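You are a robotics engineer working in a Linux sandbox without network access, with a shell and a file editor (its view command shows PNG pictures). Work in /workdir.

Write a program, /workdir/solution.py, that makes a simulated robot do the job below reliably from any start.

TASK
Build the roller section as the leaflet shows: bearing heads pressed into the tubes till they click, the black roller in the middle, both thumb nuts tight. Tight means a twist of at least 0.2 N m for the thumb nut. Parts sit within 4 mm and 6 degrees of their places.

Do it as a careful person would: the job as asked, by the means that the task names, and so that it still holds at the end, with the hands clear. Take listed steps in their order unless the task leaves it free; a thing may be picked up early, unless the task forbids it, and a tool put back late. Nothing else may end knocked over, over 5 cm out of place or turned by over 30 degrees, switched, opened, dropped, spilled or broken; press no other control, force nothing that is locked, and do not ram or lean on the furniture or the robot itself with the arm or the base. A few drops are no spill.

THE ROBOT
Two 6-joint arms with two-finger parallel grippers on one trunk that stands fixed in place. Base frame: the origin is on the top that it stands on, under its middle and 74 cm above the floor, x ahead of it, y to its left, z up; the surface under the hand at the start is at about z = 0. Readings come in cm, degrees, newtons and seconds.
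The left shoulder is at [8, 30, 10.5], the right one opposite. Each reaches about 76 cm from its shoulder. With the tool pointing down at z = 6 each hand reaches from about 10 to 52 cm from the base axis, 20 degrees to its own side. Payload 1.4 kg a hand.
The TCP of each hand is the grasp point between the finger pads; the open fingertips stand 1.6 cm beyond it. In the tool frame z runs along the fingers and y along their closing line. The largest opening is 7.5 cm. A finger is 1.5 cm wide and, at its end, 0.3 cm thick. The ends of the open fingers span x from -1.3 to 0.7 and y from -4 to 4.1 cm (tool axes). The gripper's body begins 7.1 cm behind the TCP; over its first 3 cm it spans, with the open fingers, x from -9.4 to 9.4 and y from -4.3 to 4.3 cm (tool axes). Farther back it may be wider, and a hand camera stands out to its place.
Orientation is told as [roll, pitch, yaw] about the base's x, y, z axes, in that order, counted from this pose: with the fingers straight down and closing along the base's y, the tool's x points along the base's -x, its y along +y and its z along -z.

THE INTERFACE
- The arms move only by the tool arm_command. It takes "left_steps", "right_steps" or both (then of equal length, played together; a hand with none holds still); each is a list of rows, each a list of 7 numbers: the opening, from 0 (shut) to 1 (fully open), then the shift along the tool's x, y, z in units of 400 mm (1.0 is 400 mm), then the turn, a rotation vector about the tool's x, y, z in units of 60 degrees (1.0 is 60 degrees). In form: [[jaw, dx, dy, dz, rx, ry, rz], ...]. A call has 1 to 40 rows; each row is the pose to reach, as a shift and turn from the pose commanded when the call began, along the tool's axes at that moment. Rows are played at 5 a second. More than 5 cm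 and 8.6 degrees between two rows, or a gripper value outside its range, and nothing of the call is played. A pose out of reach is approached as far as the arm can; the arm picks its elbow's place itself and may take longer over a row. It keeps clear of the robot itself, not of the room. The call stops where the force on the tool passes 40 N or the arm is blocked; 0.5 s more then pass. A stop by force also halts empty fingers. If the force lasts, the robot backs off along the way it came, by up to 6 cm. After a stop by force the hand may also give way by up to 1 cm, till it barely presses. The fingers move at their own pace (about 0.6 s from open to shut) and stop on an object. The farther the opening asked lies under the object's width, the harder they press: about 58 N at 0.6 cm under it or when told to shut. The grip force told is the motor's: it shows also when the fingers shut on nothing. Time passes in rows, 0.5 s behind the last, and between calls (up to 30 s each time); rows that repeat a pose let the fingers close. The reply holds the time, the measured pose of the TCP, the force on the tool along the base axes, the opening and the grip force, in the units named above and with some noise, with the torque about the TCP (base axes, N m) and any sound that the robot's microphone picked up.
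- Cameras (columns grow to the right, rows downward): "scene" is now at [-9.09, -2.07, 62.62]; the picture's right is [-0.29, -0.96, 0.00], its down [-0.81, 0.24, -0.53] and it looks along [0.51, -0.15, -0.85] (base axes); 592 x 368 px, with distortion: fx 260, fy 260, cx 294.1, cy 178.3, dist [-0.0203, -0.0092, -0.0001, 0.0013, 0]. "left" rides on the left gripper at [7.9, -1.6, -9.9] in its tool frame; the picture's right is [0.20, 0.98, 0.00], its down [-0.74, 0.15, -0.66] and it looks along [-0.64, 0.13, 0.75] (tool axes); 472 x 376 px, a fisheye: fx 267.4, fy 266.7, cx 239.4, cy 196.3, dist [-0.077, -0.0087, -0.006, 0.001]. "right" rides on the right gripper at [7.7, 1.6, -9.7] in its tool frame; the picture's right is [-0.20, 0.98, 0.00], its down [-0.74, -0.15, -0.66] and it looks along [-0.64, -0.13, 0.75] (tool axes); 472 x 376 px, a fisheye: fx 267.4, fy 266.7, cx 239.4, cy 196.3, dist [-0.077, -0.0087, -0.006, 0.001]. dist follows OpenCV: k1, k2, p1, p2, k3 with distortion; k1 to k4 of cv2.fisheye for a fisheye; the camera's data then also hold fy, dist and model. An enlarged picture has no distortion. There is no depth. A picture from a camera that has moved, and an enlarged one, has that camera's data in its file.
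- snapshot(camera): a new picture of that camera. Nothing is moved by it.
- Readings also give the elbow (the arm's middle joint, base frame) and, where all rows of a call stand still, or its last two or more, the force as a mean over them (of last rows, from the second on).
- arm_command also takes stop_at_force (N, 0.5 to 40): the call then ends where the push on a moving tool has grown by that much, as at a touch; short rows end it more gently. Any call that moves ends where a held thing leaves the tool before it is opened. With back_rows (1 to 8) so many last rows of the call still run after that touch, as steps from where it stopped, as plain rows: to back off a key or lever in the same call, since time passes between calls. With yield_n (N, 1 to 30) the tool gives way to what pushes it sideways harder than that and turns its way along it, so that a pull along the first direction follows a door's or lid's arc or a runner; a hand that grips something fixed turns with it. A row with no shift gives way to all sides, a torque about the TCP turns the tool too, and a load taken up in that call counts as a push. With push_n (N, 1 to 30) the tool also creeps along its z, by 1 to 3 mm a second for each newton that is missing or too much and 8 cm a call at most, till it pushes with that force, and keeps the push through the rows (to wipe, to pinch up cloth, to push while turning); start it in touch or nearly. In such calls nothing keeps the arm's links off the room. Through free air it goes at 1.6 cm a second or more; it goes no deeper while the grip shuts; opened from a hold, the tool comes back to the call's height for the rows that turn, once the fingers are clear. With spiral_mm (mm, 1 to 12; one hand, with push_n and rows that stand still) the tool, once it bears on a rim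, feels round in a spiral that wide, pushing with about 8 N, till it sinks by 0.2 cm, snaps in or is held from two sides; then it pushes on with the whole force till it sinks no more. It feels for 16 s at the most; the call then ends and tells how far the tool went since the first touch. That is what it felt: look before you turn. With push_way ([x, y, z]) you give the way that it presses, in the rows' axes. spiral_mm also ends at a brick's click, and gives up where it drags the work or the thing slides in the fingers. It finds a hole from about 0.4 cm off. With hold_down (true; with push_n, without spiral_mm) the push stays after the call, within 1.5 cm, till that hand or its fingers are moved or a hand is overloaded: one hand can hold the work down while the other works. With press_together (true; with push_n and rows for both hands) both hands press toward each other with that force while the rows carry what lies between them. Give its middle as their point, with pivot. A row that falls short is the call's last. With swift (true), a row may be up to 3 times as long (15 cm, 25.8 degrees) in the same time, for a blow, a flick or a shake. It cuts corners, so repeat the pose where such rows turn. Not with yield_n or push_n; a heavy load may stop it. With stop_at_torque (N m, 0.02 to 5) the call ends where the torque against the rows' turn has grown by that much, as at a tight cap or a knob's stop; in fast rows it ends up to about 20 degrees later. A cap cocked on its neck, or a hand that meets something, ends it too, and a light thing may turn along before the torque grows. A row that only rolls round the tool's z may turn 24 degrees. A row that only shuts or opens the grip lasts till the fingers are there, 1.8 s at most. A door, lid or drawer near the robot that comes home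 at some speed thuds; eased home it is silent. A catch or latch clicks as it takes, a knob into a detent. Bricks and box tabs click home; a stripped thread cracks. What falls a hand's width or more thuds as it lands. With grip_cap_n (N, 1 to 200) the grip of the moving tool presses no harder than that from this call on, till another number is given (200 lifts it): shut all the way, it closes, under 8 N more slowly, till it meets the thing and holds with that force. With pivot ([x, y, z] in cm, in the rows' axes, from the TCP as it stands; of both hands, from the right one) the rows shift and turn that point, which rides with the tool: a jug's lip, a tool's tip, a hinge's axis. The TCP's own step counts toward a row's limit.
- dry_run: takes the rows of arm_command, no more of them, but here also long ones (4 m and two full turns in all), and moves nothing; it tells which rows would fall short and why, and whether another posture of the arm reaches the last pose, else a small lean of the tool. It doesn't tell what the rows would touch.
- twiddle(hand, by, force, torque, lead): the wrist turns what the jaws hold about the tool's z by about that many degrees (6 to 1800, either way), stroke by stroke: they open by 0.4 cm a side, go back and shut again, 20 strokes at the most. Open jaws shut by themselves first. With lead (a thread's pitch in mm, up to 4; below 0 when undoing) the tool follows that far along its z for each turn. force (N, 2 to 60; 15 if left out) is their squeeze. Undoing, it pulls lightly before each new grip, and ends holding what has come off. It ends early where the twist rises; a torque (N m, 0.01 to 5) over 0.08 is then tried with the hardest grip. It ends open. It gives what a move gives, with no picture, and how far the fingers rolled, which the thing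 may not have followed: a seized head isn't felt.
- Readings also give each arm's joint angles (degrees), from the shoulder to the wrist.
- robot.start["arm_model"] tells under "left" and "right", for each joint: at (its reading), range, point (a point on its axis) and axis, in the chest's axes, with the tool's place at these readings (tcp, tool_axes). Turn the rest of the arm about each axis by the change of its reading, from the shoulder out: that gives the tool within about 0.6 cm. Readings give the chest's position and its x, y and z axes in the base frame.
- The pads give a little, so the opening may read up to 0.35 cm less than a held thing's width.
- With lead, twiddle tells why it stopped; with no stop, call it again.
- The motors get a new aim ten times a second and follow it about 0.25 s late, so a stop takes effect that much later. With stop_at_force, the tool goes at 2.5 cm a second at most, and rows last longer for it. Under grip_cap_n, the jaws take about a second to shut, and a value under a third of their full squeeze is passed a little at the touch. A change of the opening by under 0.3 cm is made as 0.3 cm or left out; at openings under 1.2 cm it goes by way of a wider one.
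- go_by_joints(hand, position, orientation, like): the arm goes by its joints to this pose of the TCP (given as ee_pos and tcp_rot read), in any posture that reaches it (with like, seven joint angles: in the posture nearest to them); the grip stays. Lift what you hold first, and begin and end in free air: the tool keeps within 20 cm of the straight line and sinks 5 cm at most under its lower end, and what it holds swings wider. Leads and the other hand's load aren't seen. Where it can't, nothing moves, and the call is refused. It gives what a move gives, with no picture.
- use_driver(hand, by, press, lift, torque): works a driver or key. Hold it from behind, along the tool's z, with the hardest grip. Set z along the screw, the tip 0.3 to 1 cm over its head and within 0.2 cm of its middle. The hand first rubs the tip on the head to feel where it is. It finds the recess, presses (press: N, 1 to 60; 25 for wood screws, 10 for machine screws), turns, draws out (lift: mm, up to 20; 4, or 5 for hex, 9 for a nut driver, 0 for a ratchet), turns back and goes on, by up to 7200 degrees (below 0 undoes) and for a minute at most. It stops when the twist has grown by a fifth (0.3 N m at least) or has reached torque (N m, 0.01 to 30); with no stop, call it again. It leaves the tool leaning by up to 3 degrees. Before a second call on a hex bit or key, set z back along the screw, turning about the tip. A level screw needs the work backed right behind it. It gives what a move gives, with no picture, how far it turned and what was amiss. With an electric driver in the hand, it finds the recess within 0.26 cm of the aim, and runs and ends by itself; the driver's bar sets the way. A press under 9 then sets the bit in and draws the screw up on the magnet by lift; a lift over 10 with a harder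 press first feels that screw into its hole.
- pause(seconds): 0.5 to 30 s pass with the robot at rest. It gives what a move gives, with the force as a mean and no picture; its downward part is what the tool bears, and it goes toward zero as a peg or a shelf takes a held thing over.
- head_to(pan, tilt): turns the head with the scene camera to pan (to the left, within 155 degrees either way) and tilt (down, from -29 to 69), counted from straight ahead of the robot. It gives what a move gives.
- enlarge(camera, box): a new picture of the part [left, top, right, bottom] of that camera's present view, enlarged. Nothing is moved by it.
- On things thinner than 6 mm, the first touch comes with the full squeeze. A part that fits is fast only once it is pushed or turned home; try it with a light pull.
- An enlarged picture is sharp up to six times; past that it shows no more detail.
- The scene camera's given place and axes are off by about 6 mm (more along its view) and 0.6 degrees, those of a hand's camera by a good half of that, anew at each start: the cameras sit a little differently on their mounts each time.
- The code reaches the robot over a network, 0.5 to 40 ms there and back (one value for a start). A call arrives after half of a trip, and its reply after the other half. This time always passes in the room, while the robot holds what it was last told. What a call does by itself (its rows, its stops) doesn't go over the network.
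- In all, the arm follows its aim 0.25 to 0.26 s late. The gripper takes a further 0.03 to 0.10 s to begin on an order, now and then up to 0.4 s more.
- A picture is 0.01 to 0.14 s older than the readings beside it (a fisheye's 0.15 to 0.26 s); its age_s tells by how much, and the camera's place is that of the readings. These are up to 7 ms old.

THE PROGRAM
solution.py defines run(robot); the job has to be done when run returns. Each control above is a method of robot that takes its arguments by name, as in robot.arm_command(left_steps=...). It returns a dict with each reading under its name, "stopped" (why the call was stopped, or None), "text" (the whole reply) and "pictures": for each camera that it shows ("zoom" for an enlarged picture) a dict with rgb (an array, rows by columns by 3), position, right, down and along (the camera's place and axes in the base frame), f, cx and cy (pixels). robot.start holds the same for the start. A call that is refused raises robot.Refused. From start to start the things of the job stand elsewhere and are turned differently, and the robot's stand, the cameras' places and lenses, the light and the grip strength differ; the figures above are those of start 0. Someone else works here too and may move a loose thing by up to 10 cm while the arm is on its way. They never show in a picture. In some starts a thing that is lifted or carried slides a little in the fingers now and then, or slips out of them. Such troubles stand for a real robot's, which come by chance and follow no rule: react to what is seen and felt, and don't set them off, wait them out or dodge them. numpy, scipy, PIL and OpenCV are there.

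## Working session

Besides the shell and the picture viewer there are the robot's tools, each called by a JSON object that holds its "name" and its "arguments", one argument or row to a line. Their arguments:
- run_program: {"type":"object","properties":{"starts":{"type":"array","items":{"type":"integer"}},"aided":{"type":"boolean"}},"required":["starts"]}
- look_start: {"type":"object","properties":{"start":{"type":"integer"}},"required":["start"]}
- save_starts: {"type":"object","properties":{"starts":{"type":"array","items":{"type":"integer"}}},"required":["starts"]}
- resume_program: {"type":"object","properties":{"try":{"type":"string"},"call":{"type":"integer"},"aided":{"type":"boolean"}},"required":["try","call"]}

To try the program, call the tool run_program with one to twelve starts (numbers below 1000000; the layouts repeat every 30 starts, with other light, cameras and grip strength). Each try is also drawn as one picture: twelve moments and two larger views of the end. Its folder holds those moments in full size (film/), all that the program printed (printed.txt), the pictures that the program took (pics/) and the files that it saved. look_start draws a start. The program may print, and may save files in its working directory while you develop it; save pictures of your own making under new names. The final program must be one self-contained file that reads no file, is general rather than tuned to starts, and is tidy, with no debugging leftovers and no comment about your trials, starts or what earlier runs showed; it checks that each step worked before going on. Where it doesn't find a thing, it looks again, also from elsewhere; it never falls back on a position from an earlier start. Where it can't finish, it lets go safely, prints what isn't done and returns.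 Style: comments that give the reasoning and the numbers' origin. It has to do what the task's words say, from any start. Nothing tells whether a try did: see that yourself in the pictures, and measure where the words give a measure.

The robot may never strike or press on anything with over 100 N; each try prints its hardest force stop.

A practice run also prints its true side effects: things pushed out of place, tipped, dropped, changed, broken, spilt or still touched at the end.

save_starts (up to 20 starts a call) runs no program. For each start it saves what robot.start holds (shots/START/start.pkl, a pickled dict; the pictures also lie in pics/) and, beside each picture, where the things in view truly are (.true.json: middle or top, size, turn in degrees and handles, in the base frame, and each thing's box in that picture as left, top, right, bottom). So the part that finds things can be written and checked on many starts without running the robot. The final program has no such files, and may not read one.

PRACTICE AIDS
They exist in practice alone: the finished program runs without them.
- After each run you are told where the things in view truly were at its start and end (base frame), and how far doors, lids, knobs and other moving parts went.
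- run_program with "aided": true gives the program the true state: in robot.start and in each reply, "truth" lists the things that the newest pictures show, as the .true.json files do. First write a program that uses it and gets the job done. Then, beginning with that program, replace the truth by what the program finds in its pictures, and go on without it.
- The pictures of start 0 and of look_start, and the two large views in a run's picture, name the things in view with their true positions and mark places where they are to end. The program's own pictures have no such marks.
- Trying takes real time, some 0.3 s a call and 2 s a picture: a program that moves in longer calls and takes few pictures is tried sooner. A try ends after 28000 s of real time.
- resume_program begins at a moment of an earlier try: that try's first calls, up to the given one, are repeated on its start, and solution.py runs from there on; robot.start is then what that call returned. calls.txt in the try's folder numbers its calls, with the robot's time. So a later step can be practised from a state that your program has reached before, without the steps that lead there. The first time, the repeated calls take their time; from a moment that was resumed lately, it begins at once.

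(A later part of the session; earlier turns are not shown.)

```bash
cd /workdir && cat src/p7*.py
```

```text
# ---------------------------------------------------------------- the work place

FLAT_DOUBT = spread(.8, (.7, .7, 2))
# What a survey looks for, large and telling things first: the ways each may lie, a match's doubt, and the floor.
SOUGHT = {BLOCK: ([pose()], spread((.7, .7, .1), .3), BOARD_TOP),
          **{shape: (KINDS[shape].ways, KINDS[shape].doubt, BOARD_TOP / 2)
             for shape in (*BLACK[::-1], *STEEL[::-1], GUIDE, HEAD, NUT)},
          BOARD: (attitudes((0,), 1, rolls=range(0, 180, 3)), FLAT_DOUBT, 0)}
LOOKOUTS = [(x, y, 0) for x in (38, 20) for y in (25, -35, -5, 45, -55)]


def blocks(*boxes):
    return Thing(Shape([box(*ranges) for ranges in boxes], pitch=9), pose())


class Cell:
    """The robot, its calibration and what it knows of the things before it."""

    def __init__(self, robot):
        self.robot, self.reply = robot, robot.start
        self.left, self.right = self.arms = [Arm(self, hand) for hand in ('left', 'right')]
        self.frame, self.things, self.decoys = None, [], []
        self.missing = [BLOCK, BLACK[0]] + 2 * [STEEL[0], GUIDE, NUT, BOARD] + 6 * [HEAD]
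        self.fixtures = [Thing(Shape([rod(4.5, (0, 60))], pitch=9), pose())]      # the camera's mast
        self.fixtures += [Thing(Shape([box((-4.5, 4.5), (-11, 11), (0, 1 + BERTH))], pitch=9), arm.read.foot)
                          for arm in self.arms]
        # Till the top has been seen, all of it counts as full, and its far side as walled off.
        self.leaflet = blocks(((52, 70), (-60, 60), (0, 30)))
        self.clutter, self.bare = [blocks(((15, 56), (-60, 60), (0, 7)))], np.zeros((0, 4))
        self.scene, self.scene_lens = None, None
        self.moved, self.heard, self.setbacks = False, '', 0

    def call(self, name, **arguments):
        try:
            reply = getattr(self.robot, name)(**arguments)
        except self.robot.Refused as refusal:
            raise Setback(f'{name} was refused: {refusal}') from refusal
        self.heard += reply.get('heard') or ''
        if 'left_ee_pos' in reply:
            self.reply, self.moved = reply, name != 'pause'
            for arm in self.arms:
                arm.sense()
        return reply

    def recover_aims(self):
        """A stop of one arm sets the aims of both anew."""
        reply = self.call('pause', seconds=.6)
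        for arm in self.arms:
            arm.recover_aim(reply)

    def other(self, arm):
        return self.right if arm is self.left else self.left

    def holder(self, thing):
        return next((arm for arm in self.arms if arm.held is thing), None)

    def all_of(self, *shapes):
        return [thing for thing in self.things if thing.shape in shapes]

    def surroundings(self, *but):
        return [thing for thing in self.things + self.fixtures + self.clutter + [self.leaflet] if thing not in but]

    def body(self, arm):
        return arm.limbs(arm.q(), arm.width())

    def obstacles(self, arm, *but):
        return self.surroundings(arm.held, *but) + self.body(self.other(arm))

    def balls(self):
        return np.vstack([arm.balls() for arm in self.arms])

    def travel(self, arm, q, margin=2.):
        """Go to a posture; the other arm, unless it is at work, first makes way if it is near."""
        other = self.other(arm)
        if not other.busy and arm.room(q[None], self.body(other), far=12, top=False)[0] < 10:
            other.park()
        arm.travel(q, margin)

    # Pictures.

    def look(self, arm, box=None):
        """A view by the hand's camera, enlarged if a box is given."""
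        if self.moved:
            self.call('pause', seconds=.5)      # a picture is up to 0.26 s old, and the arm 0.25 s late
        if box is None:
            picture = self.call('snapshot', camera=arm.hand)['pictures'][arm.hand]
        else:
            picture = self.call('enlarge', camera=arm.hand, box=[int(c) for c in box])['pictures']['zoom']
        return View(picture, arm.camera(), self.balls())

    def close_up(self, arm, points, margin=1.3):
        """A view of some points by the hand's camera, enlarged as far as they allow."""
        local = carry(inverse(arm.camera()), points)
        pixels = arm.lens.pixels(local)
        pixels = pixels[arm.lens.covers(pixels)]
        if not len(pixels):
            return self.look(arm)
        half = (pixels.max(0) - pixels.min(0)) / 2 + margin * arm.lens.focal / norm(local).mean()
        half = np.maximum(half, max(half.max() * .6, 35))
        corners = np.clip((pixels.max(0) + pixels.min(0)) / 2 + np.outer((-1, 1), half), 0, arm.lens.size)
        return self.look(arm, None if half.max() > 150 else corners.ravel())

    def survey(self):
        """The whole top, four times enlarged, with both arms out of the way."""
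        if self.scene is None:
            self.call('head_to', pan=0, tilt=55)
            picture = self.call('snapshot', camera='scene')['pictures']['scene']
            self.scene, self.scene_lens = camera_pose(picture), Lens(picture)
        for arm in sorted(self.arms, key=lambda arm: -arm.tool()[2, 3]):
            arm.park()
        corners = np.array([(x, y, z) for x in (14, 52) for y in (-60, 48) for z in (0, 6)])
        pixels = self.scene_lens.pixels(carry(inverse(self.scene), corners))
        left, top = (pixels.min(0) + pixels.max(0)) / 2 - (2 * 142, 88)
        tiles = [self.call('enlarge', camera='scene', box=[u, v, u + 146, v + 92])['pictures']['zoom']
                 for u in range(int(np.clip(left, 0, 20)), 450, 142) for v in (int(top), int(top) + 88)]
        return View(stitched(tiles), self.scene, self.balls())

    def vantages(self, arm, points, distances, slant, share=1.):
        """Postures in which the hand's camera shows a share of some points, at most `slant` off the vertical."""
        low, high = (arm.true.limits + (8 * DEG, -8 * DEG)).T
        q = RANDOM.uniform(np.maximum(low, np.array([-90, -20, -60, -70, -60, -110]) * DEG),
                           np.minimum(high, np.array([90, 70, 70, 110, 60, 110]) * DEG), (100000, 6))
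        eyes = arm.true.forward(q) @ arm.true.mount
        toward = eyes[:, :3, 3] - points.mean(0)
        keep = (norm(toward) > distances[0]) & (norm(toward) < distances[1]) & (angle(toward, Z) < slant)
        local = carry(inverse(eyes[keep]), points)
        pixels = arm.lens.pixels(local)
        # The hand fills the picture's lower part.
        q = q[keep][(arm.lens.covers(pixels) & (local[..., 2] > 5) & (pixels[..., 1] < 225)).mean(1) >= share][:400]
        return q[arm.room(q, self.surroundings(arm.held), far=5) > 4]

    # Keeping track of things.

    def sight(self, view, thing, cov):
        """A thing's pose in a view. Where it matches poorly near its known pose, a wider range is tried too."""
        others = [other for other in self.things if other is not thing]
        sight = fit(view, thing.shape, thing.T, cov, others)
        for wider, penalty in ((1, 0), (9, .07), (9, .07)):
            if sight.edges < .9:
                rival = fit(view, thing.shape, thing.T, wider * cov, others)
                sight = rival if rival.score - penalty > sight.score else sight
        note('  sight', thing.name, sight.edges, sight.colour, sight.count,
             gap(sight.T, thing.T)[:3], angle(sight.T[:3, 2], thing.T[:3, 2]) / DEG, true_error(thing, sight.T))
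        return sight

    def drift(self, view, thing):
        """How far across the line of sight a survey has a thing from its known pose; infinite if it is not there.

        The frame and the boards stand on the top, which tells their distance; so their poses are corrected.
        """
        flat = thing is self.frame or thing.shape is BOARD
        sight = self.sight(view, thing, spread(.3, 1 if thing.shape.size > 10 else 4))
        if sight.edges < .55 if flat else sight.score < SURE - .1:      # the long edges alone make up half
            return np.inf
        ends = np.array([thing.shape.low, thing.shape.high]) if flat else thing.shape.ends
        drift = norm(view.project(sight.T, ends) - view.project(thing.T, ends)).max() / view.scale(thing.T)
        if flat and drift > .2:
            thing.T = laid_flat(sight.T, view.T[:3, 3])
        return drift

    def lose(self, thing):
        self.things.remove(thing)
        self.missing.append(thing.shape)

    def take_stock(self):
        """See in a survey whether all is where it is thought to be, and look for what is not."""
        view, first = self.survey(), self.frame is None
        if first or np.isinf(self.drift(view, self.frame)):
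            self.find_frame(view)
        if first:
            leaning = [spin(Z, yaw * DEG) @ spin(Y, LEAFLET_LEAN * DEG) for yaw in range(-15, 16, 2)]
            for foot in find(view, LEAFLET_FOOT, leaning, 1, self.things, spread((1, 1, .15), (.3, .5, 2)), 0):
                self.leaflet = Thing(LEAFLET, foot.T) if foot.score > SURE - .2 else self.leaflet
        for thing in list(self.things):
            in_view = not self.holder(thing) and view.shows(thing.T, thing.shape.skin, []).mean() > .7
            if thing is not self.frame and in_view and self.drift(view, thing) > (9 if thing.shape is BOARD else .8):
                self.lose(thing)
        found = self.find_missing(view, SOUGHT)
        if first:
            level(view, [self.frame] + self.all_of(BOARD), self.things + [self.leaflet])
            self.scene = view.T
        for thing in [self.frame] + self.all_of(BOARD):
            thing.T = laid_flat(thing.T, view.T[:3, 3])
        for thing in found:
            if thing.kind:
                set_down(thing, view.T[:3, 3], self.all_of(BOARD))
            if thing.shape in STEEL + BLACK:
                self.note_cradle(thing)
        if not any(arm.held for arm in self.arms):      # a loaded hand hides some of the top
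            self.map_top(view)

    def note_cradle(self, tube):
        """A tube that lies level on a board has not rolled off, so it lies in a cradle."""
        for board in self.all_of(BOARD):
            T = inverse(board.T) @ tube.T
            if (abs(T[2, 2]) < .1 and (np.abs(T[:3, 3] - (BOARD_TOP + TUBE_RADIUS) * Z) < (*BOARD.high[:2], .5)).all()
                    and all(norm(T[:3, 3] - cradle[:3, 3]) > 4 for cradle in board.cradles)):
                board.cradles.append(T)

    def find_frame(self, view):
        """Its x axis is to point away from the left arm; once it holds parts, they tell its ends apart."""
        shape = self.frame.shape if self.frame else FRAME
        found = find(view, shape, attitudes((0,), 1, rolls=range(0, 180 if shape is FRAME else 360, 3)), 1, [], FLAT_DOUBT, FEET)
        if not found or found[0].score < SURE - .1:
            raise Setback('the frame is not in sight')
        if shape is FRAME and found[0].T[:3, 0] @ (1, -.3, 0) < 0:
            found[0].T = found[0].T @ spin(Z, np.pi)
        self.things = found + [thing for thing in self.things if thing is not self.frame]
        self.frame = found[0]
        note('frame', self.frame.score, self.frame.T[:3, 3], self.frame.T[:3, 0])

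    def find_missing(self, view, shapes, least=SURE):
        """Search a view for the missing things of some shapes; returns those found."""
        found = []
        for shape in shapes:
            if shape in self.missing:
                ways, doubt, floor = SOUGHT[shape]
                decoys = [decoy for decoy in self.decoys if decoy.shape is shape]
                known = self.things + decoys + [self.leaflet] * (self.leaflet.shape is LEAFLET)
                for thing in find(view, shape, ways, self.missing.count(shape), known, doubt, floor):
                    note('found', thing.name, thing.score, thing.middle(), true_error(thing) if thing.kind else '')
                    if thing.score > least:
                        self.missing.remove(shape)
                        self.things.append(thing)
                        found.append(thing)
        return found

    def look_around(self, shape, places):
        """Search for a missing part from above, with a hand's camera, at one place after the other."""
        for place in np.array(places, float):
            arm = min(self.arms, key=lambda arm: norm(place - arm.true.foot[:3, 3]) + 25 * bool(arm.held))
            patch = place + 9 * circle(8)
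            postures = self.vantages(arm, patch, (24, 34), 40 * DEG)
            if len(postures):
                self.travel(arm, postures[norm(postures - arm.q()).argmin()])
                view, found = self.close_up(arm, patch, 4), None
                for thing in self.find_missing(view, [shape]):
                    set_down(thing, view.T[:3, 3], self.all_of(BOARD))
                    found = thing
                if found:
                    return found
        return None

    def map_top(self, view):
        """Note where the top is bare, and fill what is neither bare nor known with balls, as low heaps."""
        points = np.dstack([GRID, 0 * GRID[..., 0]])[::2, ::2]
        pixels = view.project(pose(), points)
        bare = view.sample(view.colours['top'], pixels) & view.lens.covers(pixels)
        heaped = ~bare & (points[..., 0] > 12)
        heaped[heaped] = view.shows(pose(), points[heaped], self.things + [self.leaflet], near=True)
        room, height = (2 * GRID_STEP * cv2.distanceTransform(np.uint8(mask), cv2.DIST_L2, 5)
                        for mask in (cv2.medianBlur(np.uint8(bare), 3), heaped))
        self.bare = np.dstack([points, room])[::4, ::4].reshape(-1, 4)
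        heaps = np.dstack([points, np.minimum(height - .5, 6)])[::3, ::3].reshape(-1, 4)
        kept = np.zeros((1, 4))
        for ball in heaps[np.argsort(-heaps[:, 3])][:np.sum(heaps[:, 3] > 1)]:
            if (norm(kept[:, :3] - ball[:3]) - .7 * kept[:, 3]).min() > 0:
                kept = np.vstack([kept, ball])
        self.clutter = [Cloud(kept[side]) for side in (kept[:, 1] > 0, kept[:, 1] <= 0) if side.any()]

    # Calibration.

    def calibrate(self, arm, count=8):
        """Find an arm's errors from pictures that its camera takes of the frame, whose pose is known."""
        frame, records, doubt = self.frame, [], np.diag(ARM_DOUBT ** 2)

        def misplaced(errors, motors, way, seen):
            arm.set_errors(errors)
            q = motors + arm.bend(motors + errors[:6], way)
            return gap(arm.true.forward(q) @ arm.true.mount @ seen, frame.T)

        def residuals(errors):
            weights, *rest = map(np.array, zip(*records))
            return np.r_[errors / ARM_DOUBT, np.einsum('nij,nj->ni', weights, misplaced(errors, *rest)).ravel()]

        arm.set_errors(0 * ARM_DOUBT)
        for q in self.viewpoints(arm, count):
            arm.travel(q, 3.5)
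            view, errors, motors = self.look(arm), arm.errors, arm.motors
            effect = slopes(lambda e: misplaced(e, motors, arm.way, inverse(view.T) @ frame.T), errors)
            cov = 1.5 * effect @ doubt @ effect.T + spread(.15, .3)
            others = [thing for thing in self.things if thing is not frame]
            sight = max((fit(view, FRAME, frame.T, cov, others) for _ in range(3)), key=lambda sight: sight.score)
            sight = fit(view, FRAME, sight.T, spread(1, 3), others, search=False)
            note('cal', arm.hand, sight.edges, sight.count, gap(sight.T, frame.T))
            if sight.edges > .55:
                # Beyond the fit, the joints' play leaves about 0.04 cm and 0.1 degrees unexplained.
                weight = np.linalg.inv(np.linalg.cholesky(sight.cov + spread(.04, .1)))
                records.append((weight, motors, arm.way, inverse(view.T) @ sight.T))
                solved = least_squares(residuals, errors, loss='soft_l1', x_scale=ARM_DOUBT, max_nfev=12)
                errors, doubt = solved.x, np.linalg.inv(solved.jac.T @ solved.jac)
            arm.set_errors(errors)
        note('errors', arm.hand, errors / np.r_[[DEG] * 6, [1] * 3, [DEG] * 3, [1] * 3, [DEG] * 3], solved.fun[len(errors):].std())
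        if len(records) < count - 2 or solved.fun[len(errors):].std() > 2:
            raise Setback(f'the {arm.hand} camera\'s pictures of the frame do not agree')
        if self.drift(self.survey(), frame) > .25:
            raise Setback('the frame was moved while it was looked at')
        arm.calibrated = True

    def viewpoints(self, arm, count):
        """Postures with the frame in clear view that together tell most about the arm's errors."""
        corners = np.array([(x, y, WALL_TOP) for x in (-FRAME_END, -4, 4, FRAME_END) for y in (-WALL_OUT, WALL_OUT)])
        q = self.vantages(arm, carry(self.frame.T, corners), (18, 36), 58 * DEG, .75)
        if len(q) < count:
            raise Setback(f'the {arm.hand} camera cannot be brought to look at the frame')
        seen = inverse(arm.true.forward(q) @ arm.true.mount) @ self.frame.T

        def misplaced(errors):
            arm.set_errors(errors)
            return gap(arm.true.forward(q + arm.bend(q, 0)) @ arm.true.mount @ seen, self.frame.T)

        errors = arm.errors
        effects = slopes(misplaced, errors) * ARM_DOUBT / np.r_[[.06] * 3, [.15 * DEG] * 3][:, None]
        arm.set_errors(errors)
        known, chosen = np.eye(len(errors)), []
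        for _ in range(count):
            gains = np.linalg.slogdet(known + np.swapaxes(effects, 1, 2) @ effects)[1]
            gains[chosen] = 0
            chosen.append(gains.argmax())
            known += effects[chosen[-1]].T @ effects[chosen[-1]]
        tour = [arm.q()]
        while chosen:
            chosen.sort(key=lambda i: -np.abs(q[i] - tour[-1]).max())
            tour.append(q[chosen.pop()])
        return tour[1:]
```

```bash
cd /workdir && cat src/p8*.py
```

```text
# ---------------------------------------------------------------- picking and placing

STAND_OFF = 5       # a hand stops this far before a grasp, looks, and then comes straight
LEEWAY = 1.2        # the fingers open at least this much wider than a thing
PAD_GIVE = .15      # the opening reads about this much less than a held thing's width
PADS_MIDDLE = .05   # the open fingers' ends span y from -4 to 4.1
LIFT = STUD_TOP - WALL_TOP + .5     # frees a part even from a stud


def backed(tool, by):
    return tool @ pose(-by * Z)


def squared(shape, grip):
    """A thing's pose in the tool frame once the pads have turned it flat against them and centred it."""
    facing = np.round(grip[1, :3]) if shape is GUIDE else unit(grip[1, :3] * (X + Y))
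    grip = pose(turn=np.cross(grip[:3, :3] @ facing, Y)) @ grip
    return shifted(grip, (PADS_MIDDLE - grip[1, 3]) * Y)


def strain(q, slack):
    """How awkward postures are: best are joints in mid range and an elbow that is not stretched."""
    cost = (4 * np.maximum(1 - slack / (15 * DEG), 0) + (q[..., 4] / .9) ** 2 + (q[..., 5] / 2.2) ** 2
            + np.maximum(-q[..., 2] / .3 - 1.5, 0))
    return np.where(slack > 4 * DEG, cost, np.inf)


class Goal:
    """Poses, any of which will do for a thing, and the arms that may bring it there from `lift` above.

    `drawback(arm, q, tools)` is a further cost of doing the work in some postures.
    """

    def __init__(self, poses, arms, lift, drawback=None, in_the_way=(), costs=0):
        self.poses, self.arms, self.lift = poses.reshape(-1, 4, 4), arms, lift
        self.drawback, self.in_the_way = drawback, list(in_the_way)
        self.costs = np.broadcast_to(costs, poses.shape[:-2]).ravel()


class Hands(Cell):
    """Getting things into a hand with a grasp that suits what is to be done, and putting them down."""

    def rate(self, arm, thing, goal, grasps=None):
        """For each grasp, the cost of the best of the goal's poses, and that pose."""
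        grasps = grasps or thing.kind.grasps
        tools = goal.poses[:, None] @ grasps.poses
        q = arm.true.backward(tools)
        costs = np.full(q.shape[:2], np.inf)
        rows, columns = np.nonzero(arm.true.slack(q) > 4 * DEG)
        if len(rows):
            tools, q = tools[rows, columns], q[rows, columns]
            back, above = (arm.true.backward(T) for T in (backed(tools, STAND_OFF), shifted(tools, goal.lift * Z)))
            cost = strain(q, np.min([arm.true.slack(each) for each in (q, back, above)], 0)) + goal.costs[rows]
            cost += arm.dislike(q) + (goal.drawback(arm, q, tools) if goal.drawback else 0)
            best = np.argsort(cost)[:min(3500, np.isfinite(cost).sum())]
            obstacles = self.surroundings(arm.held, thing) + goal.in_the_way
            least_room = max(.1 - .15 * self.setbacks, -.5)     # a finger that brushes something is better than giving up
            for width in set(grasps.widths):
                some, room = best[grasps.widths[columns[best]] == width], 1.2
                for postures, wider in ((q, LEEWAY), (back, LEEWAY), (q, 0)):
                    room = np.minimum(room, arm.room(postures[some], obstacles, width + wider, far=1.2))
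                    some, room = some[room > least_room], room[room > least_room]
                costs[rows[some], columns[some]] = cost[some] + 3 * (1.2 - room) ** 2
        return costs.min(0) + grasps.costs, goal.poses[costs.argmin(0)]

    def rate_held(self, arm, goal):
        grasp = Grasps([inverse(arm.grip)], [arm.held_width + PAD_GIVE], [0])
        costs, poses = self.rate(arm, arm.held, goal, grasp)
        return costs[0], poses[0]

    def lying(self, thing, T=None):
        return Goal((thing.T if T is None else T) @ thing.kind.turns, self.arms, 3)

    def move(self, arm, tool):
        self.travel(arm, arm.true.backward(tool))

    # Looking closely.

    def locate(self, view, thing, cov):
        """Correct a thing's pose by a hand's view, if that shows it; a round thing keeps its turn about its axis."""
        sight = self.sight(view, thing, cov)
        twins = [other for other in self.all_of(thing.shape) if other is not thing]
        if not sight.clear or any(norm(twin.T[:3, 3] - sight.T[:3, 3]) < 1.5 for twin in twins):
            return False
        thing.T = sight.T if thing.shape is GUIDE else nearest_turn(sight.T, thing.T)
        holder = self.holder(thing)
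        if holder:
            holder.grip = inverse(holder.tool()) @ thing.T
        return True

    def check_grip(self, arm, view=None):
        """See how a thing sits in the fingers: square to the pads, but perhaps slid or turned between them."""
        thing = arm.held
        if arm.has_lost():
            raise Setback(f'the {thing.name} has left the fingers')
        arm.grip, lever = squared(thing.shape, arm.grip), np.eye(6)
        thing.T = arm.tool() @ arm.grip
        lever[:3, 3:] = np.cross(np.eye(3), arm.tool()[:3, 3] - thing.T[:3, 3])     # it turns about the pads
        self.locate(view or self.close_up(arm, thing.skin()), thing,
                    lever @ spread((.5, .08, .5), (.7, 8, .7), arm.tool()) @ lever.T)

    def find_again(self, thing):
        """Look from above for a thing that is not where it was; someone may have moved it by 10 cm."""
        self.lose(thing)
        found = self.look_around(thing.shape, [thing.middle()])
        if not found:
            self.decoys.append(thing)
            raise Setback(f'the {thing.name} is not where it was seen')
        self.things[self.things.index(found)], thing.T = thing, found.T

    def in_stock(self, *shapes):
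        """The known parts of some shapes; if there are none, all of the top is searched."""
        for shape in shapes:
            if not self.all_of(*shapes) and shape in self.missing:
                for arm in self.arms:
                    self.free(arm)
                self.take_stock()
                if not self.all_of(shape) and not self.look_around(shape, LOOKOUTS):
                    self.decoys = []        # one of them may have been the real thing after all
                    self.find_missing(self.survey(), [shape], SURE - .2)
        if not self.all_of(*shapes):
            raise Setback(f'no {KINDS[shapes[0]].name} is in sight')
        return self.all_of(*shapes)

    # Single moves.

    def widest(self, arm, tool, width, thing):
        """The widest opening that leaves the fingers room."""
        q, obstacles = arm.true.backward(tool[None]), self.obstacles(arm, thing)
        openings = np.minimum(width + np.array([2.4, 1.8, LEEWAY]), OPEN)
        return openings[np.argmax([arm.room(q, obstacles, opening, far=.6)[0] for opening in openings])]

    def take(self, arm, thing, grasp, width):
        """From the stand-off, close the fingers on a thing."""
        tool = thing.T @ grasp
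        arm.opening = self.widest(arm, tool, width, thing)
        arm.slide(backed(tool, 2.8))
        arm.settle(backed(tool, 2.8), within=.25, tries=2)
        arm.slide(tool, .15)
        arm.settle(tool, within=.15, tries=3, upright=1)
        arm.jaws(0)
        note('  took', thing.name, arm.width(), width, gap(arm.tool(), tool)[:3])
        if abs(arm.width() + PAD_GIVE - width) > .4:
            self.let_go(arm, thing, width)
            raise Setback(f'the fingers missed the {thing.name}')
        arm.held, arm.held_width, arm.grip = thing, arm.width(), squared(thing.shape, inverse(arm.tool()) @ thing.T)

    def let_go(self, arm, thing, width=None):
        """Open and draw back along the fingers."""
        arm.held = None
        arm.relax()
        arm.jaws(self.widest(arm, arm.tool(), width or arm.held_width + PAD_GIVE, thing))
        arm.draw_off(-STAND_OFF * arm.tool()[:3, 2])

    def pick(self, arm, thing, uses):
        """Pick a thing up with the grasp that is best now and, by the costs `uses`, later.

        If it lies too far from where it was thought to be, the hand stays empty and its pose is corrected.
        """
        costs, poses = self.rate(arm, thing, self.lying(thing))
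        best = np.argmin(costs + uses)
        grasp = thing.kind.grasps.only([best])
        thing.T = planned = poses[best]
        note('pick', arm.hand, thing.name, thing.middle(), costs[best], uses[best], grasp.poses[0][:3, 3], grasp.poses[0][:3, 2])
        arm.opening = min(grasp.widths[0] + 3.5, OPEN)
        self.move(arm, backed(planned @ grasp.poses[0], STAND_OFF))
        large = thing.shape.size > 10       # a survey tells the turn of a large thing well, but not where it ends
        if not self.locate(self.close_up(arm, thing.skin()), thing,
                           spread((.7, .7, 1.3), 4, thing.T) if large else spread(.7, 10)):
            return self.find_again(thing)
        moved = norm(thing.skin() - carry(planned, thing.shape.skin)).max()
        if moved < .5 or moved < 2 and self.rate(arm, thing, Goal(thing.T, [arm], 3), grasp)[0][0] < costs[best] + 2.5:
            self.take(arm, thing, grasp.poses[0], grasp.widths[0])
            arm.draw_off(LIFT * Z, .15)
            self.check_grip(arm)

    def hover(self, arm, goal):
        """Carry what a hand holds to above the goal's best pose, and return that pose."""
        cost, T = self.rate_held(arm, goal)
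        if np.isinf(cost):
            raise Setback(f'the {arm.held.name} cannot be set down as it is held')
        note('hover', arm.hand, arm.held.name, cost, T[:3, 3], T[:3, 2], (T @ inverse(arm.grip))[:3, 2])
        self.move(arm, shifted(T, goal.lift * Z) @ inverse(arm.grip))
        return T

    def lower(self, arm, goal):
        """Set what a hand holds down on the top or in a cradle, and keep hold of it."""
        T = self.hover(arm, goal)
        self.check_grip(arm)
        ends = carry(arm.grip, arm.held.shape.ends)
        arm.slide(shifted(T, 1.2 * Z) @ inverse(arm.grip), .15)
        arm.settle(shifted(T, .8 * Z) @ inverse(arm.grip), ends, within=.2, tries=3)
        arm.slide(shifted(T, -.25 * Z) @ inverse(arm.grip), .1)       # the top's height is known to about that

    def put_down(self, arm, goal):
        self.lower(arm, goal)
        self.let_go(arm, arm.held)

    def plan_meeting(self, giver, taker, uses):
        """The giver's posture, and the taker's grasp and width, for passing a thing over; None if there is none."""
        thing = giver.held
        grasps, turns = thing.kind.grasps, thing.kind.turns
        choices = RANDOM.permutation(np.argwhere(np.tile(np.isfinite(uses), (len(turns), 1))))[:900]
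        holds, widths = turns[choices[:, 0]] @ grasps.poses[choices[:, 1]], grasps.widths[choices[:, 1]]
        fist, room = Cloud(giver.true.hand_balls(giver.width() + LEEWAY / 2)), np.ones(len(holds))
        for i, (hold, width) in enumerate(zip(holds, widths)):
            balls = taker.true.hand_balls(width + LEEWAY / 2)
            room[i] = min((fist.distance(carry(giver.grip @ hold, balls[:, :3])) - balls[:, 3]).min(), 1)
        costs = uses[choices[:, 1]] + 4 * (1 - room) ** 2
        keep = np.flatnonzero(room > .25)[np.argsort(costs[room > .25])][:200]
        # The hands meet between the arms, high enough to be clear of all that stands on the top.
        first = RANDOM.uniform(*(giver.true.limits + (15 * DEG, -15 * DEG)).T, (150000, 6))
        tools = giver.true.forward(first)
        near = (np.abs(tools[:, :3, 3] - (27, 0, 19)) < (10, 10, 4)).all(1) & (tools[:, 2, 2] < .2)
        first, tools = first[near][:500], tools[near][:500]
        second = taker.true.backward(tools[:, None] @ giver.grip @ holds[keep])
        total = strain(first, giver.true.slack(first))[:, None] + strain(second, taker.true.slack(second)) + costs[keep]
        obstacles = self.surroundings(thing)
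        for i, j in zip(*np.unravel_index(np.argsort(total, None)[:min(150, np.isfinite(total).sum())], total.shape)):
            mine, theirs = (np.array([q, arm.true.backward(backed(arm.true.forward(q), STAND_OFF))])
                            for arm, q in ((giver, first[i]), (taker, second[i, j])))
            links = giver.limbs(first[i], 0)[1:]
            if (min(giver.true.slack(mine).min(), taker.true.slack(theirs).min()) > 8 * DEG
                    and giver.room(mine, obstacles, None, thing.shape, giver.grip).min() > 2
                    and taker.room(theirs, obstacles + links, widths[keep[j]]).min() > 1.8):
                note('hand over', giver.hand, thing.name, total[i, j], room[keep[j]], first[i] / DEG, second[i, j] / DEG, holds[keep[j]][:3, 3], holds[keep[j]][:3, 2])
                return first[i], holds[keep[j]], widths[keep[j]]
        return None

    def hand_over(self, giver, uses):
        """Pass a thing to the other hand in the air, if that can take it with a grasp of finite `uses`."""
        thing, taker = giver.held, self.other(giver)
        meeting = self.plan_meeting(giver, taker, uses)
        if meeting is None:
            return False
        q, hold, width = meeting
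        self.travel(giver, q)
        self.check_grip(giver)
        giver.busy, taker.opening = True, min(width + 3.5, OPEN)
        self.move(taker, backed(thing.T @ hold, STAND_OFF))
        self.locate(self.close_up(taker, thing.skin()), thing, spread(.4, 2))
        self.take(taker, thing, hold, width)
        giver.busy, giver.held = False, None
        taker.push(0 * Z)       # it takes up the weight
        self.let_go(giver, thing)
        self.check_grip(taker)
        return True

    # Choosing the moves.

    def spots(self, room, radii, count):
        """Bare places on the top, best those at the given distances from the left and right arms' feet."""
        spots = self.bare[self.bare[:, 3] > room, :3]
        for thing in self.things + self.fixtures:
            if not self.holder(thing):
                spots = spots[thing.distance(spots + Z) > room]
        costs = sum((norm(spots - arm.true.foot[:3, 3]) - radius) ** 2 for arm, radius in zip(self.arms, radii))
        chosen = []
        for spot in spots[np.argsort(costs)]:
            if len(chosen) < count and all(norm(spot - other) > 3.5 for other in chosen):
                chosen.append(spot)
        return chosen

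    def rests(self, thing, uses=None):
        """Where to put a thing down so that it can be picked up for a use, given by its costs by arm and grasp.

        A rest that does not lead to the use at once counts 25; of these, the most upright is a step toward it.
        """
        others = self.surroundings(thing)

        def vacant(T):
            skin = carry(T, thing.shape.skin)
            return all(other.distance(skin).min() > (-.4 if other in self.all_of(BOARD) else .8) for other in others)

        places = [(resting(thing.shape, way, spot, 0), cost) for spot in self.spots(3.5, (33, 33), 4)
                  for ways, cost in thing.kind.rests for way in ways]
        places = [(T, cost) for T, cost in places if vacant(T)]
        if thing.shape in STEEL + BLACK:
            for cradle in [board.T @ T for board in self.all_of(BOARD) for T in board.cradles]:
                for flip in FLIPS:
                    places += [(T, 0) for T in cradle @ flip @ pose(np.outer((0, -1.5, 1.5), Z)) if vacant(T)][:1]
        if not places:
            raise Setback(f'there is no place to put the {thing.name}')
        costs = [cost + min([25] + [(self.rate(arm, thing, self.lying(thing, T))[0] + use).min()
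                                    for arm, use in (uses or {}).items()]) for T, cost in places]
        return Goal(np.array([T for T, _ in places])[:, None] @ thing.kind.turns, self.arms, 3, costs=np.c_[costs])

    def free(self, arm):
        if arm.held:
            self.put_down(arm, self.rests(arm.held))

    def regrasp(self, holder, uses):
        """Bring a held thing nearer to a use, by way of the other hand or of the top."""
        thing, other = holder.held, self.other(holder)
        rest = self.rests(thing, uses)
        cost = self.rate_held(holder, rest)[0]
        if other in uses and not other.held and cost > uses[other].min() + 12 and self.hand_over(holder, uses[other]):
            return
        if np.isfinite(cost):
            return self.put_down(holder, rest)
        self.free(other)
        if not self.hand_over(holder, self.rate(other, thing, rest)[0]):
            raise Setback(f'the {thing.name} cannot be turned')

    def fetch(self, thing, goal, pick=True):
        """Get a thing into a hand that can bring it to the goal, and return that arm.

        Without `pick` it is only made to lie so that one grasp serves both ends.
        """
        costs = {arm: self.rate(arm, thing, goal)[0] for arm in goal.arms}
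        least = np.min(list(costs.values()))
        if np.isinf(least):
            raise Setback(f'no hand can bring the {thing.name} to its place')
        for limit in least + np.arange(3, 9, .5):       # the longer it takes, the poorer a grasp will do
            uses = {arm: np.where(cost < limit, cost, np.inf) for arm, cost in costs.items()}
            holder = self.holder(thing)
            if holder:
                if holder in uses and self.rate_held(holder, goal)[0] < limit + 1:
                    return holder
                self.regrasp(holder, uses)
                continue
            picks = {arm: self.rate(arm, thing, self.lying(thing))[0] for arm in self.arms}
            if np.isinf(list(picks.values())).all():
                self.find_again(thing)      # seen from close by it may lie otherwise, or be something else
                raise Setback(f'no hand can get at the {thing.name}')
            if all(np.isinf(picks[arm] + use).all() for arm, use in uses.items()):
                rest = self.rests(thing, uses)
                uses = {arm: np.minimum(self.rate(arm, thing, rest)[0], 40) for arm in self.arms}
            elif not pick:
                return None
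            arm = min(uses, key=lambda arm: (picks[arm] + uses[arm]).min())
            if arm.held:
                self.free(arm)
            else:
                self.pick(arm, thing, uses[arm])
        raise Setback(f'the {thing.name} could not be fetched')

    def handiest(self, shape, goal):
        """The loose thing of a shape that is in a hand, or else easiest to bring to a goal."""
        things = self.in_stock(shape)
        uses = {arm: np.minimum(self.rate(arm, things[0], goal)[0], 30) for arm in goal.arms}
        return min(things, key=lambda thing: -1 if self.holder(thing) else min(
            (self.rate(arm, thing, self.lying(thing))[0] + use).min() for arm, use in uses.items()))

    def withdraw(self):
        """After a setback, take the hands out of whatever they are in, the upper one first."""
        for arm in sorted(self.arms, key=lambda arm: -arm.tool()[2, 3]):
            arm.busy = arm.aim_sure = False
            if arm.held and arm.has_lost():
                self.lose(arm.held)
                arm.held = None
            arm.relax()
            with suppress(Setback):     # if one hand is stuck, the other may make room for it
                if arm.held:
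                    arm.draw_off(LIFT * Z)
                elif arm.room(arm.q()[None], self.obstacles(arm))[0] < 2:
                    arm.jaws(max(arm.opening, arm.width() + LEEWAY * (arm.opening == 0)))
                    arm.draw_off(-STAND_OFF * arm.tool()[:3, 2])
```

```bash
cd /workdir && cat src/p9*.py
```

```text
# ---------------------------------------------------------------- the job

ROLLER_HEIGHT = NOTCH_FLOOR + AXLE_RADIUS
GUIDE_TOP = WALL_TOP + 2 * GUIDE_HALF[0]
NUT_DROP = .6       # a nut slips this far over its stud's tip before the thread takes
# The leaflet's steps: each part with its seat in the frame. The roller farthest from the robot comes first.
STEPS = ([(name, shapes[2], pose((x * NOTCH_PITCH, 0, ROLLER_HEIGHT), 90 * DEG * X)) for name, shapes, x in (
             ('the first steel roller', STEEL, 1), ('the black roller', BLACK, 0), ('the second steel roller', STEEL, -1))]
         + [(f'the {name} guide', GUIDE, pose(side * STUD * Y + (GUIDE_TOP - GUIDE_HALF[0]) * Z, 90 * DEG * Y))
            for name, side in (('first', 1), ('second', -1))]
         + [(f'the {name} thumb nut', NUT, pose(side * STUD + GUIDE_TOP * Z)) for name, side in (('first', 1), ('second', -1))])
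PRESSING_HAND = Shape([rod(2.6, (0, 6)), rod(4, (6, 12)), rod(7, (12, 30))], pitch=9)    # room kept over a tube
STUD_ROOM = Shape([rod(.9, (WALL_TOP, STUD_TOP + .3), at=side * STUD[:2]) for side in (1, -1)], pitch=9)
# Where a part does not go in at once, places round the first aim are tried, as far apart as a bevel catches.
AROUND = pose(np.vstack([np.zeros((2, 3)), .2 * circle(4), .35 * circle(6)]))
# A nut has to meet the tip within about 0.12 cm (x is along the line of sight); its second touch is beside the hole.
NUT_SEARCH = np.vstack([0 * X, .45 * Y, np.outer((0, .14, -.14, .28, -.28), X), .18 * circle(4), .3 * circle(6)])
TIGHT = .4          # N m; twice what is asked, since friction blurs the twist that is felt by about 0.1
STROKE_STEP, STROKE_OPENING = 4 * DEG, 4.6


def heads_in(tube):
    return (STEEL if tube.shape in STEEL else BLACK).index(tube.shape)


def off_upright(weight):
    return lambda arm, q, tools: weight * angle(tools[:, :3, 2], -Z)


class Job(Hands):

    def __init__(self, robot):
        super().__init__(robot)
        self.done = 0

    # Putting a part into its seat, which is a pose in the frame of another thing, the base.

    def see_seat(self, arm, base, seat, points):
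        """Where a hand's camera has a seat. One picture shows it and the held part, so the arm's errors drop out."""
        around = carry(base.T @ seat, points[:, None] + 2.6 * circle(8)).reshape(-1, 3)
        fixed = base is self.frame
        view = self.close_up(arm, np.vstack([arm.held.skin(), around]) if arm.held else around, 6 if fixed else .8)
        if arm.held:
            self.check_grip(arm, view)
        sight = self.sight(view, base, spread(.1, .2) if fixed else spread(.4, 1))
        if not sight.clear:
            raise Setback(f'the {base.name} is not where it should be')
        return (sight.T if fixed else nearest_turn(sight.T, base.T)) @ seat

    def line_up(self, arm, base, seat, points, height):
        """Bring some points of the held part to a height over their places; returns the seat's pose."""
        for _ in range(3):
            T = self.see_seat(arm, base, seat, points)
            T = T if arm.held.shape is GUIDE else nearest_turn(T, arm.held.T)
            tool = shifted(T, height * Z) @ inverse(arm.grip)
            far = norm(gap(tool, arm.tool())[:3]) > .6
            if far:
                arm.slide(shifted(tool, .2 * Z), .1)
            arm.settle(tool, carry(arm.grip, points))
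            if not far:
                break
        return T

    def descents(self, arm, base, seats, points, above, below):
        """Lower the held part toward one seat after the other, and tell each time how high its points stay."""
        for seat in seats:
            T = self.line_up(arm, base, seat, points, above)
            self.press_on(arm, shifted(T, below * Z), below < 0)
            note('  descent', arm.held.name, (carry(arm.held.T, points) - carry(T, points)).ravel(), self.reply[arm.hand + '_contact_force'])
            yield (carry(arm.held.T, points) - carry(T, points))[:, 2]
            arm.slide(shifted(T, (above + .4) * Z) @ inverse(arm.grip), .1)

    def press_on(self, arm, T, touch=True):
        """Lower the held part slowly toward a pose, and see where it stays."""
        arm.slide(T @ inverse(arm.grip), .06)
        if touch:       # the joints' friction alone could hold it up by 0.4 cm
            arm.push(-4 * Z)
        self.check_grip(arm)

    def insert(self, arm, seats, points, above, below):
        """Lower the held part till it is down; on an edge it would stay more than 1 cm higher."""
        if not any(heights.max() < max(below, 0) + .6 for heights in self.descents(arm, self.frame, seats, points, above, below)):
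            raise Setback(f'the {arm.held.name} does not go into its place')

    # Bearing heads.

    def head_goal(self, mouth, in_the_way):
        def wrist_load(arm, q, tools):      # the wrist is soft: a push should pass close by its joints
            return norm(arm.true.torques(q, Z, 30 * Z)[:, 3:])

        return Goal(mouth @ KINDS[HEAD].turns, [self.right], PLUG + .9, wrist_load, in_the_way)

    def plan_press(self, tube):
        """Where the left hand is to stand a tube, open end up, so that the right one can press a head into it."""
        upright = pose((TUBE_END + AXLE_TOP) * Z) @ FLIPS[1:] if heads_in(tube) else pose(TUBE_END * Z) @ FLIPS
        plans = []
        for spot in self.spots(4, (40, 32), 6):
            mouth = pose(spot + upright[0, :3, 3] + TUBE_END * Z)
            stand = Goal(shifted(upright, spot)[:, None] @ tube.kind.turns, [self.left], 2,
                         in_the_way=[Thing(PRESSING_HAND, mouth)])
            costs, poses = self.rate(self.left, tube, stand)
            best = costs.argmin()
            if np.isfinite(costs[best]):
                q = self.left.true.backward(poses[best] @ tube.kind.grasps.poses[best])
                press = self.head_goal(mouth, [Thing(tube.shape, poses[best]), *self.left.limbs(q, 2 * TUBE_RADIUS + 1)])
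                plans.append((costs[best] + self.rate(self.right, tube, press, KINDS[HEAD].grasps)[0].min(), stand, press))
        if not any(np.isfinite(plan[0]) for plan in plans):
            raise Setback('there is no room to press')
        note('plans', np.array([plan[0] for plan in plans]))
        return min(plans, key=lambda plan: plan[0] + self.setbacks * RANDOM.random())[1:]

    def press_head(self, tube):
        left, right = self.arms
        self.in_stock(HEAD)
        stand, press = self.plan_press(tube)
        self.fetch(tube, stand, pick=False)
        head = self.handiest(HEAD, press)
        self.fetch(head, press)
        self.fetch(tube, stand)
        self.fetch(head, press)         # it was put aside if the tube needed both hands
        self.lower(left, stand)
        left.busy = True
        left.push(-3 * Z, left.grip[:3, 3])
        end = FLIPS[int(tube.T[2, 2] < 0)] @ pose(TUBE_END * Z)
        self.hover(right, self.head_goal(tube.T @ end, self.body(left)))
        # The plug's tapered end goes in freely; its last 0.4 cm need the push.
        if not any(height < .7 and self.click_home(right)
                   for height, in self.descents(right, tube, end @ AROUND[:6], -PLUG * Z[None], PLUG + .3, .2)):
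            raise Setback('the bearing head does not click home')
        self.things.remove(head)
        tube.T = tube.T @ end @ pose(-TUBE_END * Z)
        tube.shape = (STEEL if tube.shape in STEEL else BLACK)[heads_in(tube) + 1]
        left.grip = inverse(left.tool()) @ tube.T
        self.let_go(right, tube)
        left.busy = False
        right.park()
        left.draw_off(2 * Z, .15)
        self.check_grip(left)
        checkpoint(self, 'pressed')

    def click_home(self, arm):
        """Push harder by steps till the click is heard, at about 22 N; the robot stops by itself at 40 N."""
        self.heard = ''
        for force in (10, 18, 24, 29, 33, 37):
            stop = arm.push(-force * Z, arm.grip[:3, 3])
            note('  push', force, arm.held.T[:3, 3], self.reply[arm.hand + '_contact_force'], self.heard)
            if 'snap' in self.heard or stop:
                break
        return 'snap' in self.heard

    # Each of the next three leaves a part in its seat, still held, and returns the arm.

    def lay_roller(self, shape, seat):
        roller = max(self.in_stock(*(STEEL if shape in STEEL else BLACK)[::-1]),
                     key=lambda tube: (heads_in(tube), bool(self.holder(tube)), -tube.T[0, 3]))
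        while heads_in(roller) < 2:
            self.press_head(roller)
        goal = Goal((self.frame.T @ seat @ FLIPS)[:, None] @ roller.kind.turns, self.arms, 2.8, off_upright(2),
                    [Thing(STUD_ROOM, self.frame.T)])
        arm = self.fetch(roller, goal)
        seat = inverse(self.frame.T) @ self.hover(arm, goal)
        # The hubs, of radius 1.2, have 0.2 cm of play between the walls; they stay over them while it is lined up.
        ends, above = np.outer((-WALL_IN, WALL_IN), Z), WALL_TOP + 1.2 + .25 - ROLLER_HEIGHT
        for _ in range(8):
            for heights in self.descents(arm, self.frame, [seat], ends, above, -.3):
                if heights.max() < .6:
                    return arm
                seat = seat @ pose(.12 * np.sign(heights[0] - heights[1]) * Z)      # away from the end that stays up
        raise Setback(f'the {roller.name} does not go into its place')

    def lay_guide(self, shape, seat):
        stud = STUD * np.sign(seat[1, 3] * STUD[1])

        def off_stud(arm, q, tools):        # held at the stud's hole, that hole is steered best
            return .3 * norm(tools[:, :2, 3] - carry(self.frame.T, stud[None])[0, :2])

        goal = Goal((self.frame.T @ seat @ FLIPS)[:, None] @ KINDS[shape].turns, self.arms, LIFT + .4, off_stud)
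        arm = self.fetch(self.handiest(shape, goal), goal)
        seat = inverse(self.frame.T) @ self.hover(arm, goal)
        hole, pin = carry(inverse(seat), np.array([stud, stud * (-1, 1, 1)]) + WALL_TOP * Z)
        self.insert(arm, AROUND @ seat, np.array([hole, hole, hole, pin]), STUD_TOP - WALL_TOP + .3, PIN_TOP - WALL_TOP + .5)
        # On its stud it can only swing; a degree is 0.13 cm at the pin.
        swings = pose(stud) @ spin(Z, np.array([0, 0, 1.5, -1.5, 3, -3]) * DEG) @ pose(-stud)
        self.insert(arm, swings @ seat, np.array([hole, pin]), PIN_TOP - WALL_TOP + .3, -.3)
        return arm

    def lay_nut(self, shape, seat):
        """A picture tells where the stud is across the line of sight; along it, the nut feels for its small drop."""
        tip = self.frame.T @ shifted(seat, (STUD_TOP - GUIDE_TOP) * Z)
        goal = Goal(tip @ KINDS[shape].turns, self.arms, 1.6, off_upright(6))
        arm = self.fetch(self.handiest(shape, goal), goal)
        self.hover(arm, goal)
        nut = arm.held
        view = self.close_up(arm, np.vstack([nut.skin(), carry(tip, STUD_END.skin)]), .8)
        self.check_grip(arm, view)
        facing = spin(Z, np.arctan2(*(tip - view.T)[1::-1, 3]))
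        sight = fit(view, STUD_END, tip, spread((.01, .15, .01), .1, facing), [nut])
        note('stud', sight.edges, sight.count, (sight.T - tip)[:3, 3] @ facing[:3, :3], unit((tip - view.T)[:3, 3]))
        tip = sight.T if sight.edges > .4 else tip
        top = STUD_TOP - .25        # the arm's height is true to about that; a touch on the tip tells it better
        for offset in carry(facing, NUT_SEARCH):
            T = nearest_turn(shifted(tip, offset), nut.T)
            arm.slide(shifted(T, .55 * Z) @ inverse(arm.grip), .1)
            arm.settle(shifted(T, .35 * Z) @ inverse(arm.grip), arm.grip[None, :3, 3], within=.05)
            before = (nut.T - tip)[:3, 3] @ facing[:3, :3]
            self.press_on(arm, shifted(T, -(NUT_DROP + .3) * Z))
            note('  touch', nut.T[2, 3], 'before', before, 'after', (nut.T - tip)[:3, 3] @ facing[:3, :3], true_error(nut))
            # Had it slid off beside the stud, it would be 1 cm off.
            if .6 * NUT_DROP < top - nut.T[2, 3] < 2 * NUT_DROP and norm((nut.T - tip)[:2, 3]) < .55:
                return arm
            top = max(top, nut.T[2, 3])
            arm.draw_off((STUD_TOP + .7 - nut.T[2, 3]) * Z, .1)
        raise Setback('the thumb nut does not go over its stud')

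    # Tightening.

    def plan_strokes(self, nut, T, arms):
        """The arm and the tool poses of the longest clockwise stroke about a nut's seat.

        The fingers stand beside the wrist's axis, so all joints take part. Far out, the hand has to lean.
        """
        plans = []
        for arm in arms:
            for lean in range(-30, 31, 5):
                # The fingertips stay 0.9 cm over the guide and reach the knurl all along the nut's way.
                hold = pose(1.25 * Z, (180 - lean) * DEG * Y) @ pose(-1.25 * Z)
                tools = T @ spin(-Z, np.arange(0, 4 * np.pi, STROKE_STEP)) @ hold
                q = arm.true.backward(tools)
                good = np.minimum(arm.true.slack(q), arm.true.slack(arm.true.backward(backed(tools, 3)))) > 4 * DEG
                good[1:] &= np.abs(np.diff(q, axis=0)).max(1) < 2 * STROKE_STEP
                good[good] = arm.room(q[good], self.surroundings(nut), STROKE_OPENING) > .3
                run = max(np.split(np.arange(len(good)), np.flatnonzero(~good)), key=len)[1:]
                merit = len(run) * STROKE_STEP - 3 * abs(lean) * DEG - .2 * arm.dislike(q[run]).max(initial=0)
                plans.append((merit if len(run) > 8 else -np.inf, arm, tools[run]))
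        merit, arm, tools = max(plans, key=lambda plan: plan[0])
        if np.isinf(merit):
            raise Setback('no hand can turn the thumb nut')
        note('strokes', arm.hand, len(tools) * STROKE_STEP / DEG, angle(tools[0, :3, 2], -Z) / DEG, T[:3, 3])
        return arm, tools

    def stroke(self, arm, path, drags):
        """Turn the held nut along a path till it is tight; `drags` gathers the twists felt while it runs free.

        The twist is the wrist's spring times its lag. On the guide it grows by only 0.013 N m a degree, so
        steps of 32 degrees, and of 8 once it grows, do not overshoot much.
        """
        at, twist = 0, TIGHT / 2
        while at < len(path) - 1 and twist < TIGHT:
            to = at + (2 if twist > TIGHT / 4 else 8)
            arm.follow(path[at:to + 1], force=-1.5 * Z)     # a light push lets the thread take
            felt = STIFFNESS[5] * (arm.aim[5] - arm.motors[5])
            at, twist = to, felt - np.median(drags)
            note('   twist', at, felt, twist, (arm.tool()[:3, 3] - arm.true.forward(path[min(at, len(path) - 1)])[:3, 3]))
            if twist < TIGHT / 4:
                drags.append(felt)
        return min(at, len(path) - 1), twist >= TIGHT

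    def tighten(self, nut, seat):
        """Screw a nut down, stroke by stroke, till two grips in a row find it tight."""
        arm, tools = self.plan_strokes(nut, self.frame.T @ seat, self.arms)
        self.free(arm)
        arm.opening = STROKE_OPENING
        self.move(arm, backed(tools[len(tools) // 2], 3))
        T = self.see_seat(arm, self.frame, seat, np.zeros((1, 3)))
        tools = self.plan_strokes(nut, T, [arm])[1]
        self.move(arm, backed(tools[0], 3))
        arm.slide(backed(tools[0], .3), .15)
        # The way back is a little higher, since a fast hand sags.
        path, way_back = arm.true.backward(tools), arm.true.backward(backed(tools, .3))
        drags, turned, tight = [STIFFNESS[5] * FRICTION[5] + .05] * 3, 0, 0
        while tight < 2:
            if turned > 2 * np.pi * 13:     # it needs 7 turns at most, at a pitch of 0.1 cm
                raise Setback('the thumb nut does not get tight')
            arm.settle(tools[0], within=.15, tries=2, upright=1)
            arm.jaws(0)
            if abs(arm.width() + PAD_GIVE - 2 * NUT_RADIUS) > .4:
                raise Setback('the fingers missed the thumb nut')
            at, stopped = self.stroke(arm, path, drags)
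            turned, tight = turned + at * STROKE_STEP, tight + 1 if stopped else 0
            note('  stroke', turned / DEG, tight, np.median(drags), true_error(nut, self.frame.T @ seat), true_error(self.frame))
            arm.relax()
            arm.jaws(STROKE_OPENING)
            arm.follow(np.vstack([arm.q(), way_back[at::-1]]), 1.6)
        arm.draw_off(-STAND_OFF * arm.tool()[:3, 2])
        nut.T = T
        if self.locate(self.close_up(arm, nut.skin(), 3), nut, spread(.3, 2)) and nut.T[2, 3] > T[2, 3] + .45:
            raise Setback('the thumb nut has jammed above the guide')

    # The whole.

    def seated(self, shape, seat):
        """The part that sits in a seat, if any; one that rests on an edge is 1.4 cm too high or more."""
        ends = carry(self.frame.T @ seat, shape.ends)
        return next((part for part in self.all_of(shape) if not self.holder(part)
                     and cdist(ends, carry(part.T, shape.ends)).min(1).max() < 1.2), None)

    def next_step(self):
        _, shape, seat = STEPS[self.done]
        part = self.seated(shape, seat)
        if not part:
            arm = {GUIDE: self.lay_guide, NUT: self.lay_nut}.get(shape, self.lay_roller)(shape, seat)
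            part = arm.held
            self.let_go(arm, part)
            if not (self.locate(self.close_up(arm, part.skin(), 2), part, spread(.3, 2)) and self.seated(shape, seat)):
                raise Setback(f'the {part.name} has not stayed in its place')
        if shape is NUT:
            checkpoint(self, 'nut on')
            self.tighten(part, seat)
        self.done += 1
        self.things.remove(part)
        self.frame.shape = Assembly([(FRAME, pose())] + [step[1:] for step in STEPS[:self.done]])
        checkpoint(self, f'done {self.done}')

    def build(self):
        """Each step, and each new try at one, begins with a fresh look at everything."""
        while self.done < len(STEPS) and self.setbacks < 10:
            try:
                if self.setbacks:
                    self.withdraw()
                self.take_stock()
                for arm in self.arms:
                    if not arm.calibrated:
                        self.calibrate(arm)
                        checkpoint(self, 'calibrated')
                self.next_step()
                self.setbacks = 0
            except Setback as setback:
                print(f'{STEPS[self.done][0]}: {setback}')
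                note('SETBACK', setback)
                self.setbacks += 1

    def wind_up(self):
        """Put down what is held, and take the hands away."""
        for attempt in range(4):
            try:
                if attempt or self.setbacks:
                    self.withdraw()
                for arm in self.arms:
                    if arm.held and attempt > 1:        # no good place is in reach: set it down where it is
                        arm.draw_off(-(arm.held.skin()[:, 2].min() - BOARD_TOP / 2) * Z)
                        self.let_go(arm, arm.held)
                    self.free(arm)
                return self.survey()
            except Setback as setback:
                print(f'clearing up: {setback}')
        return None


def run(robot):
    job = Job(robot)
    job.build()
    view = job.wind_up()
    if job.done < len(STEPS):
        print('Not done:', ', '.join(step[0] for step in STEPS[job.done:]))
    elif view is None or np.isinf(job.drift(view, job.frame)):
        print('All steps were done, but the last look does not confirm the result.')
    else:
        print('The roller section is built.')
```

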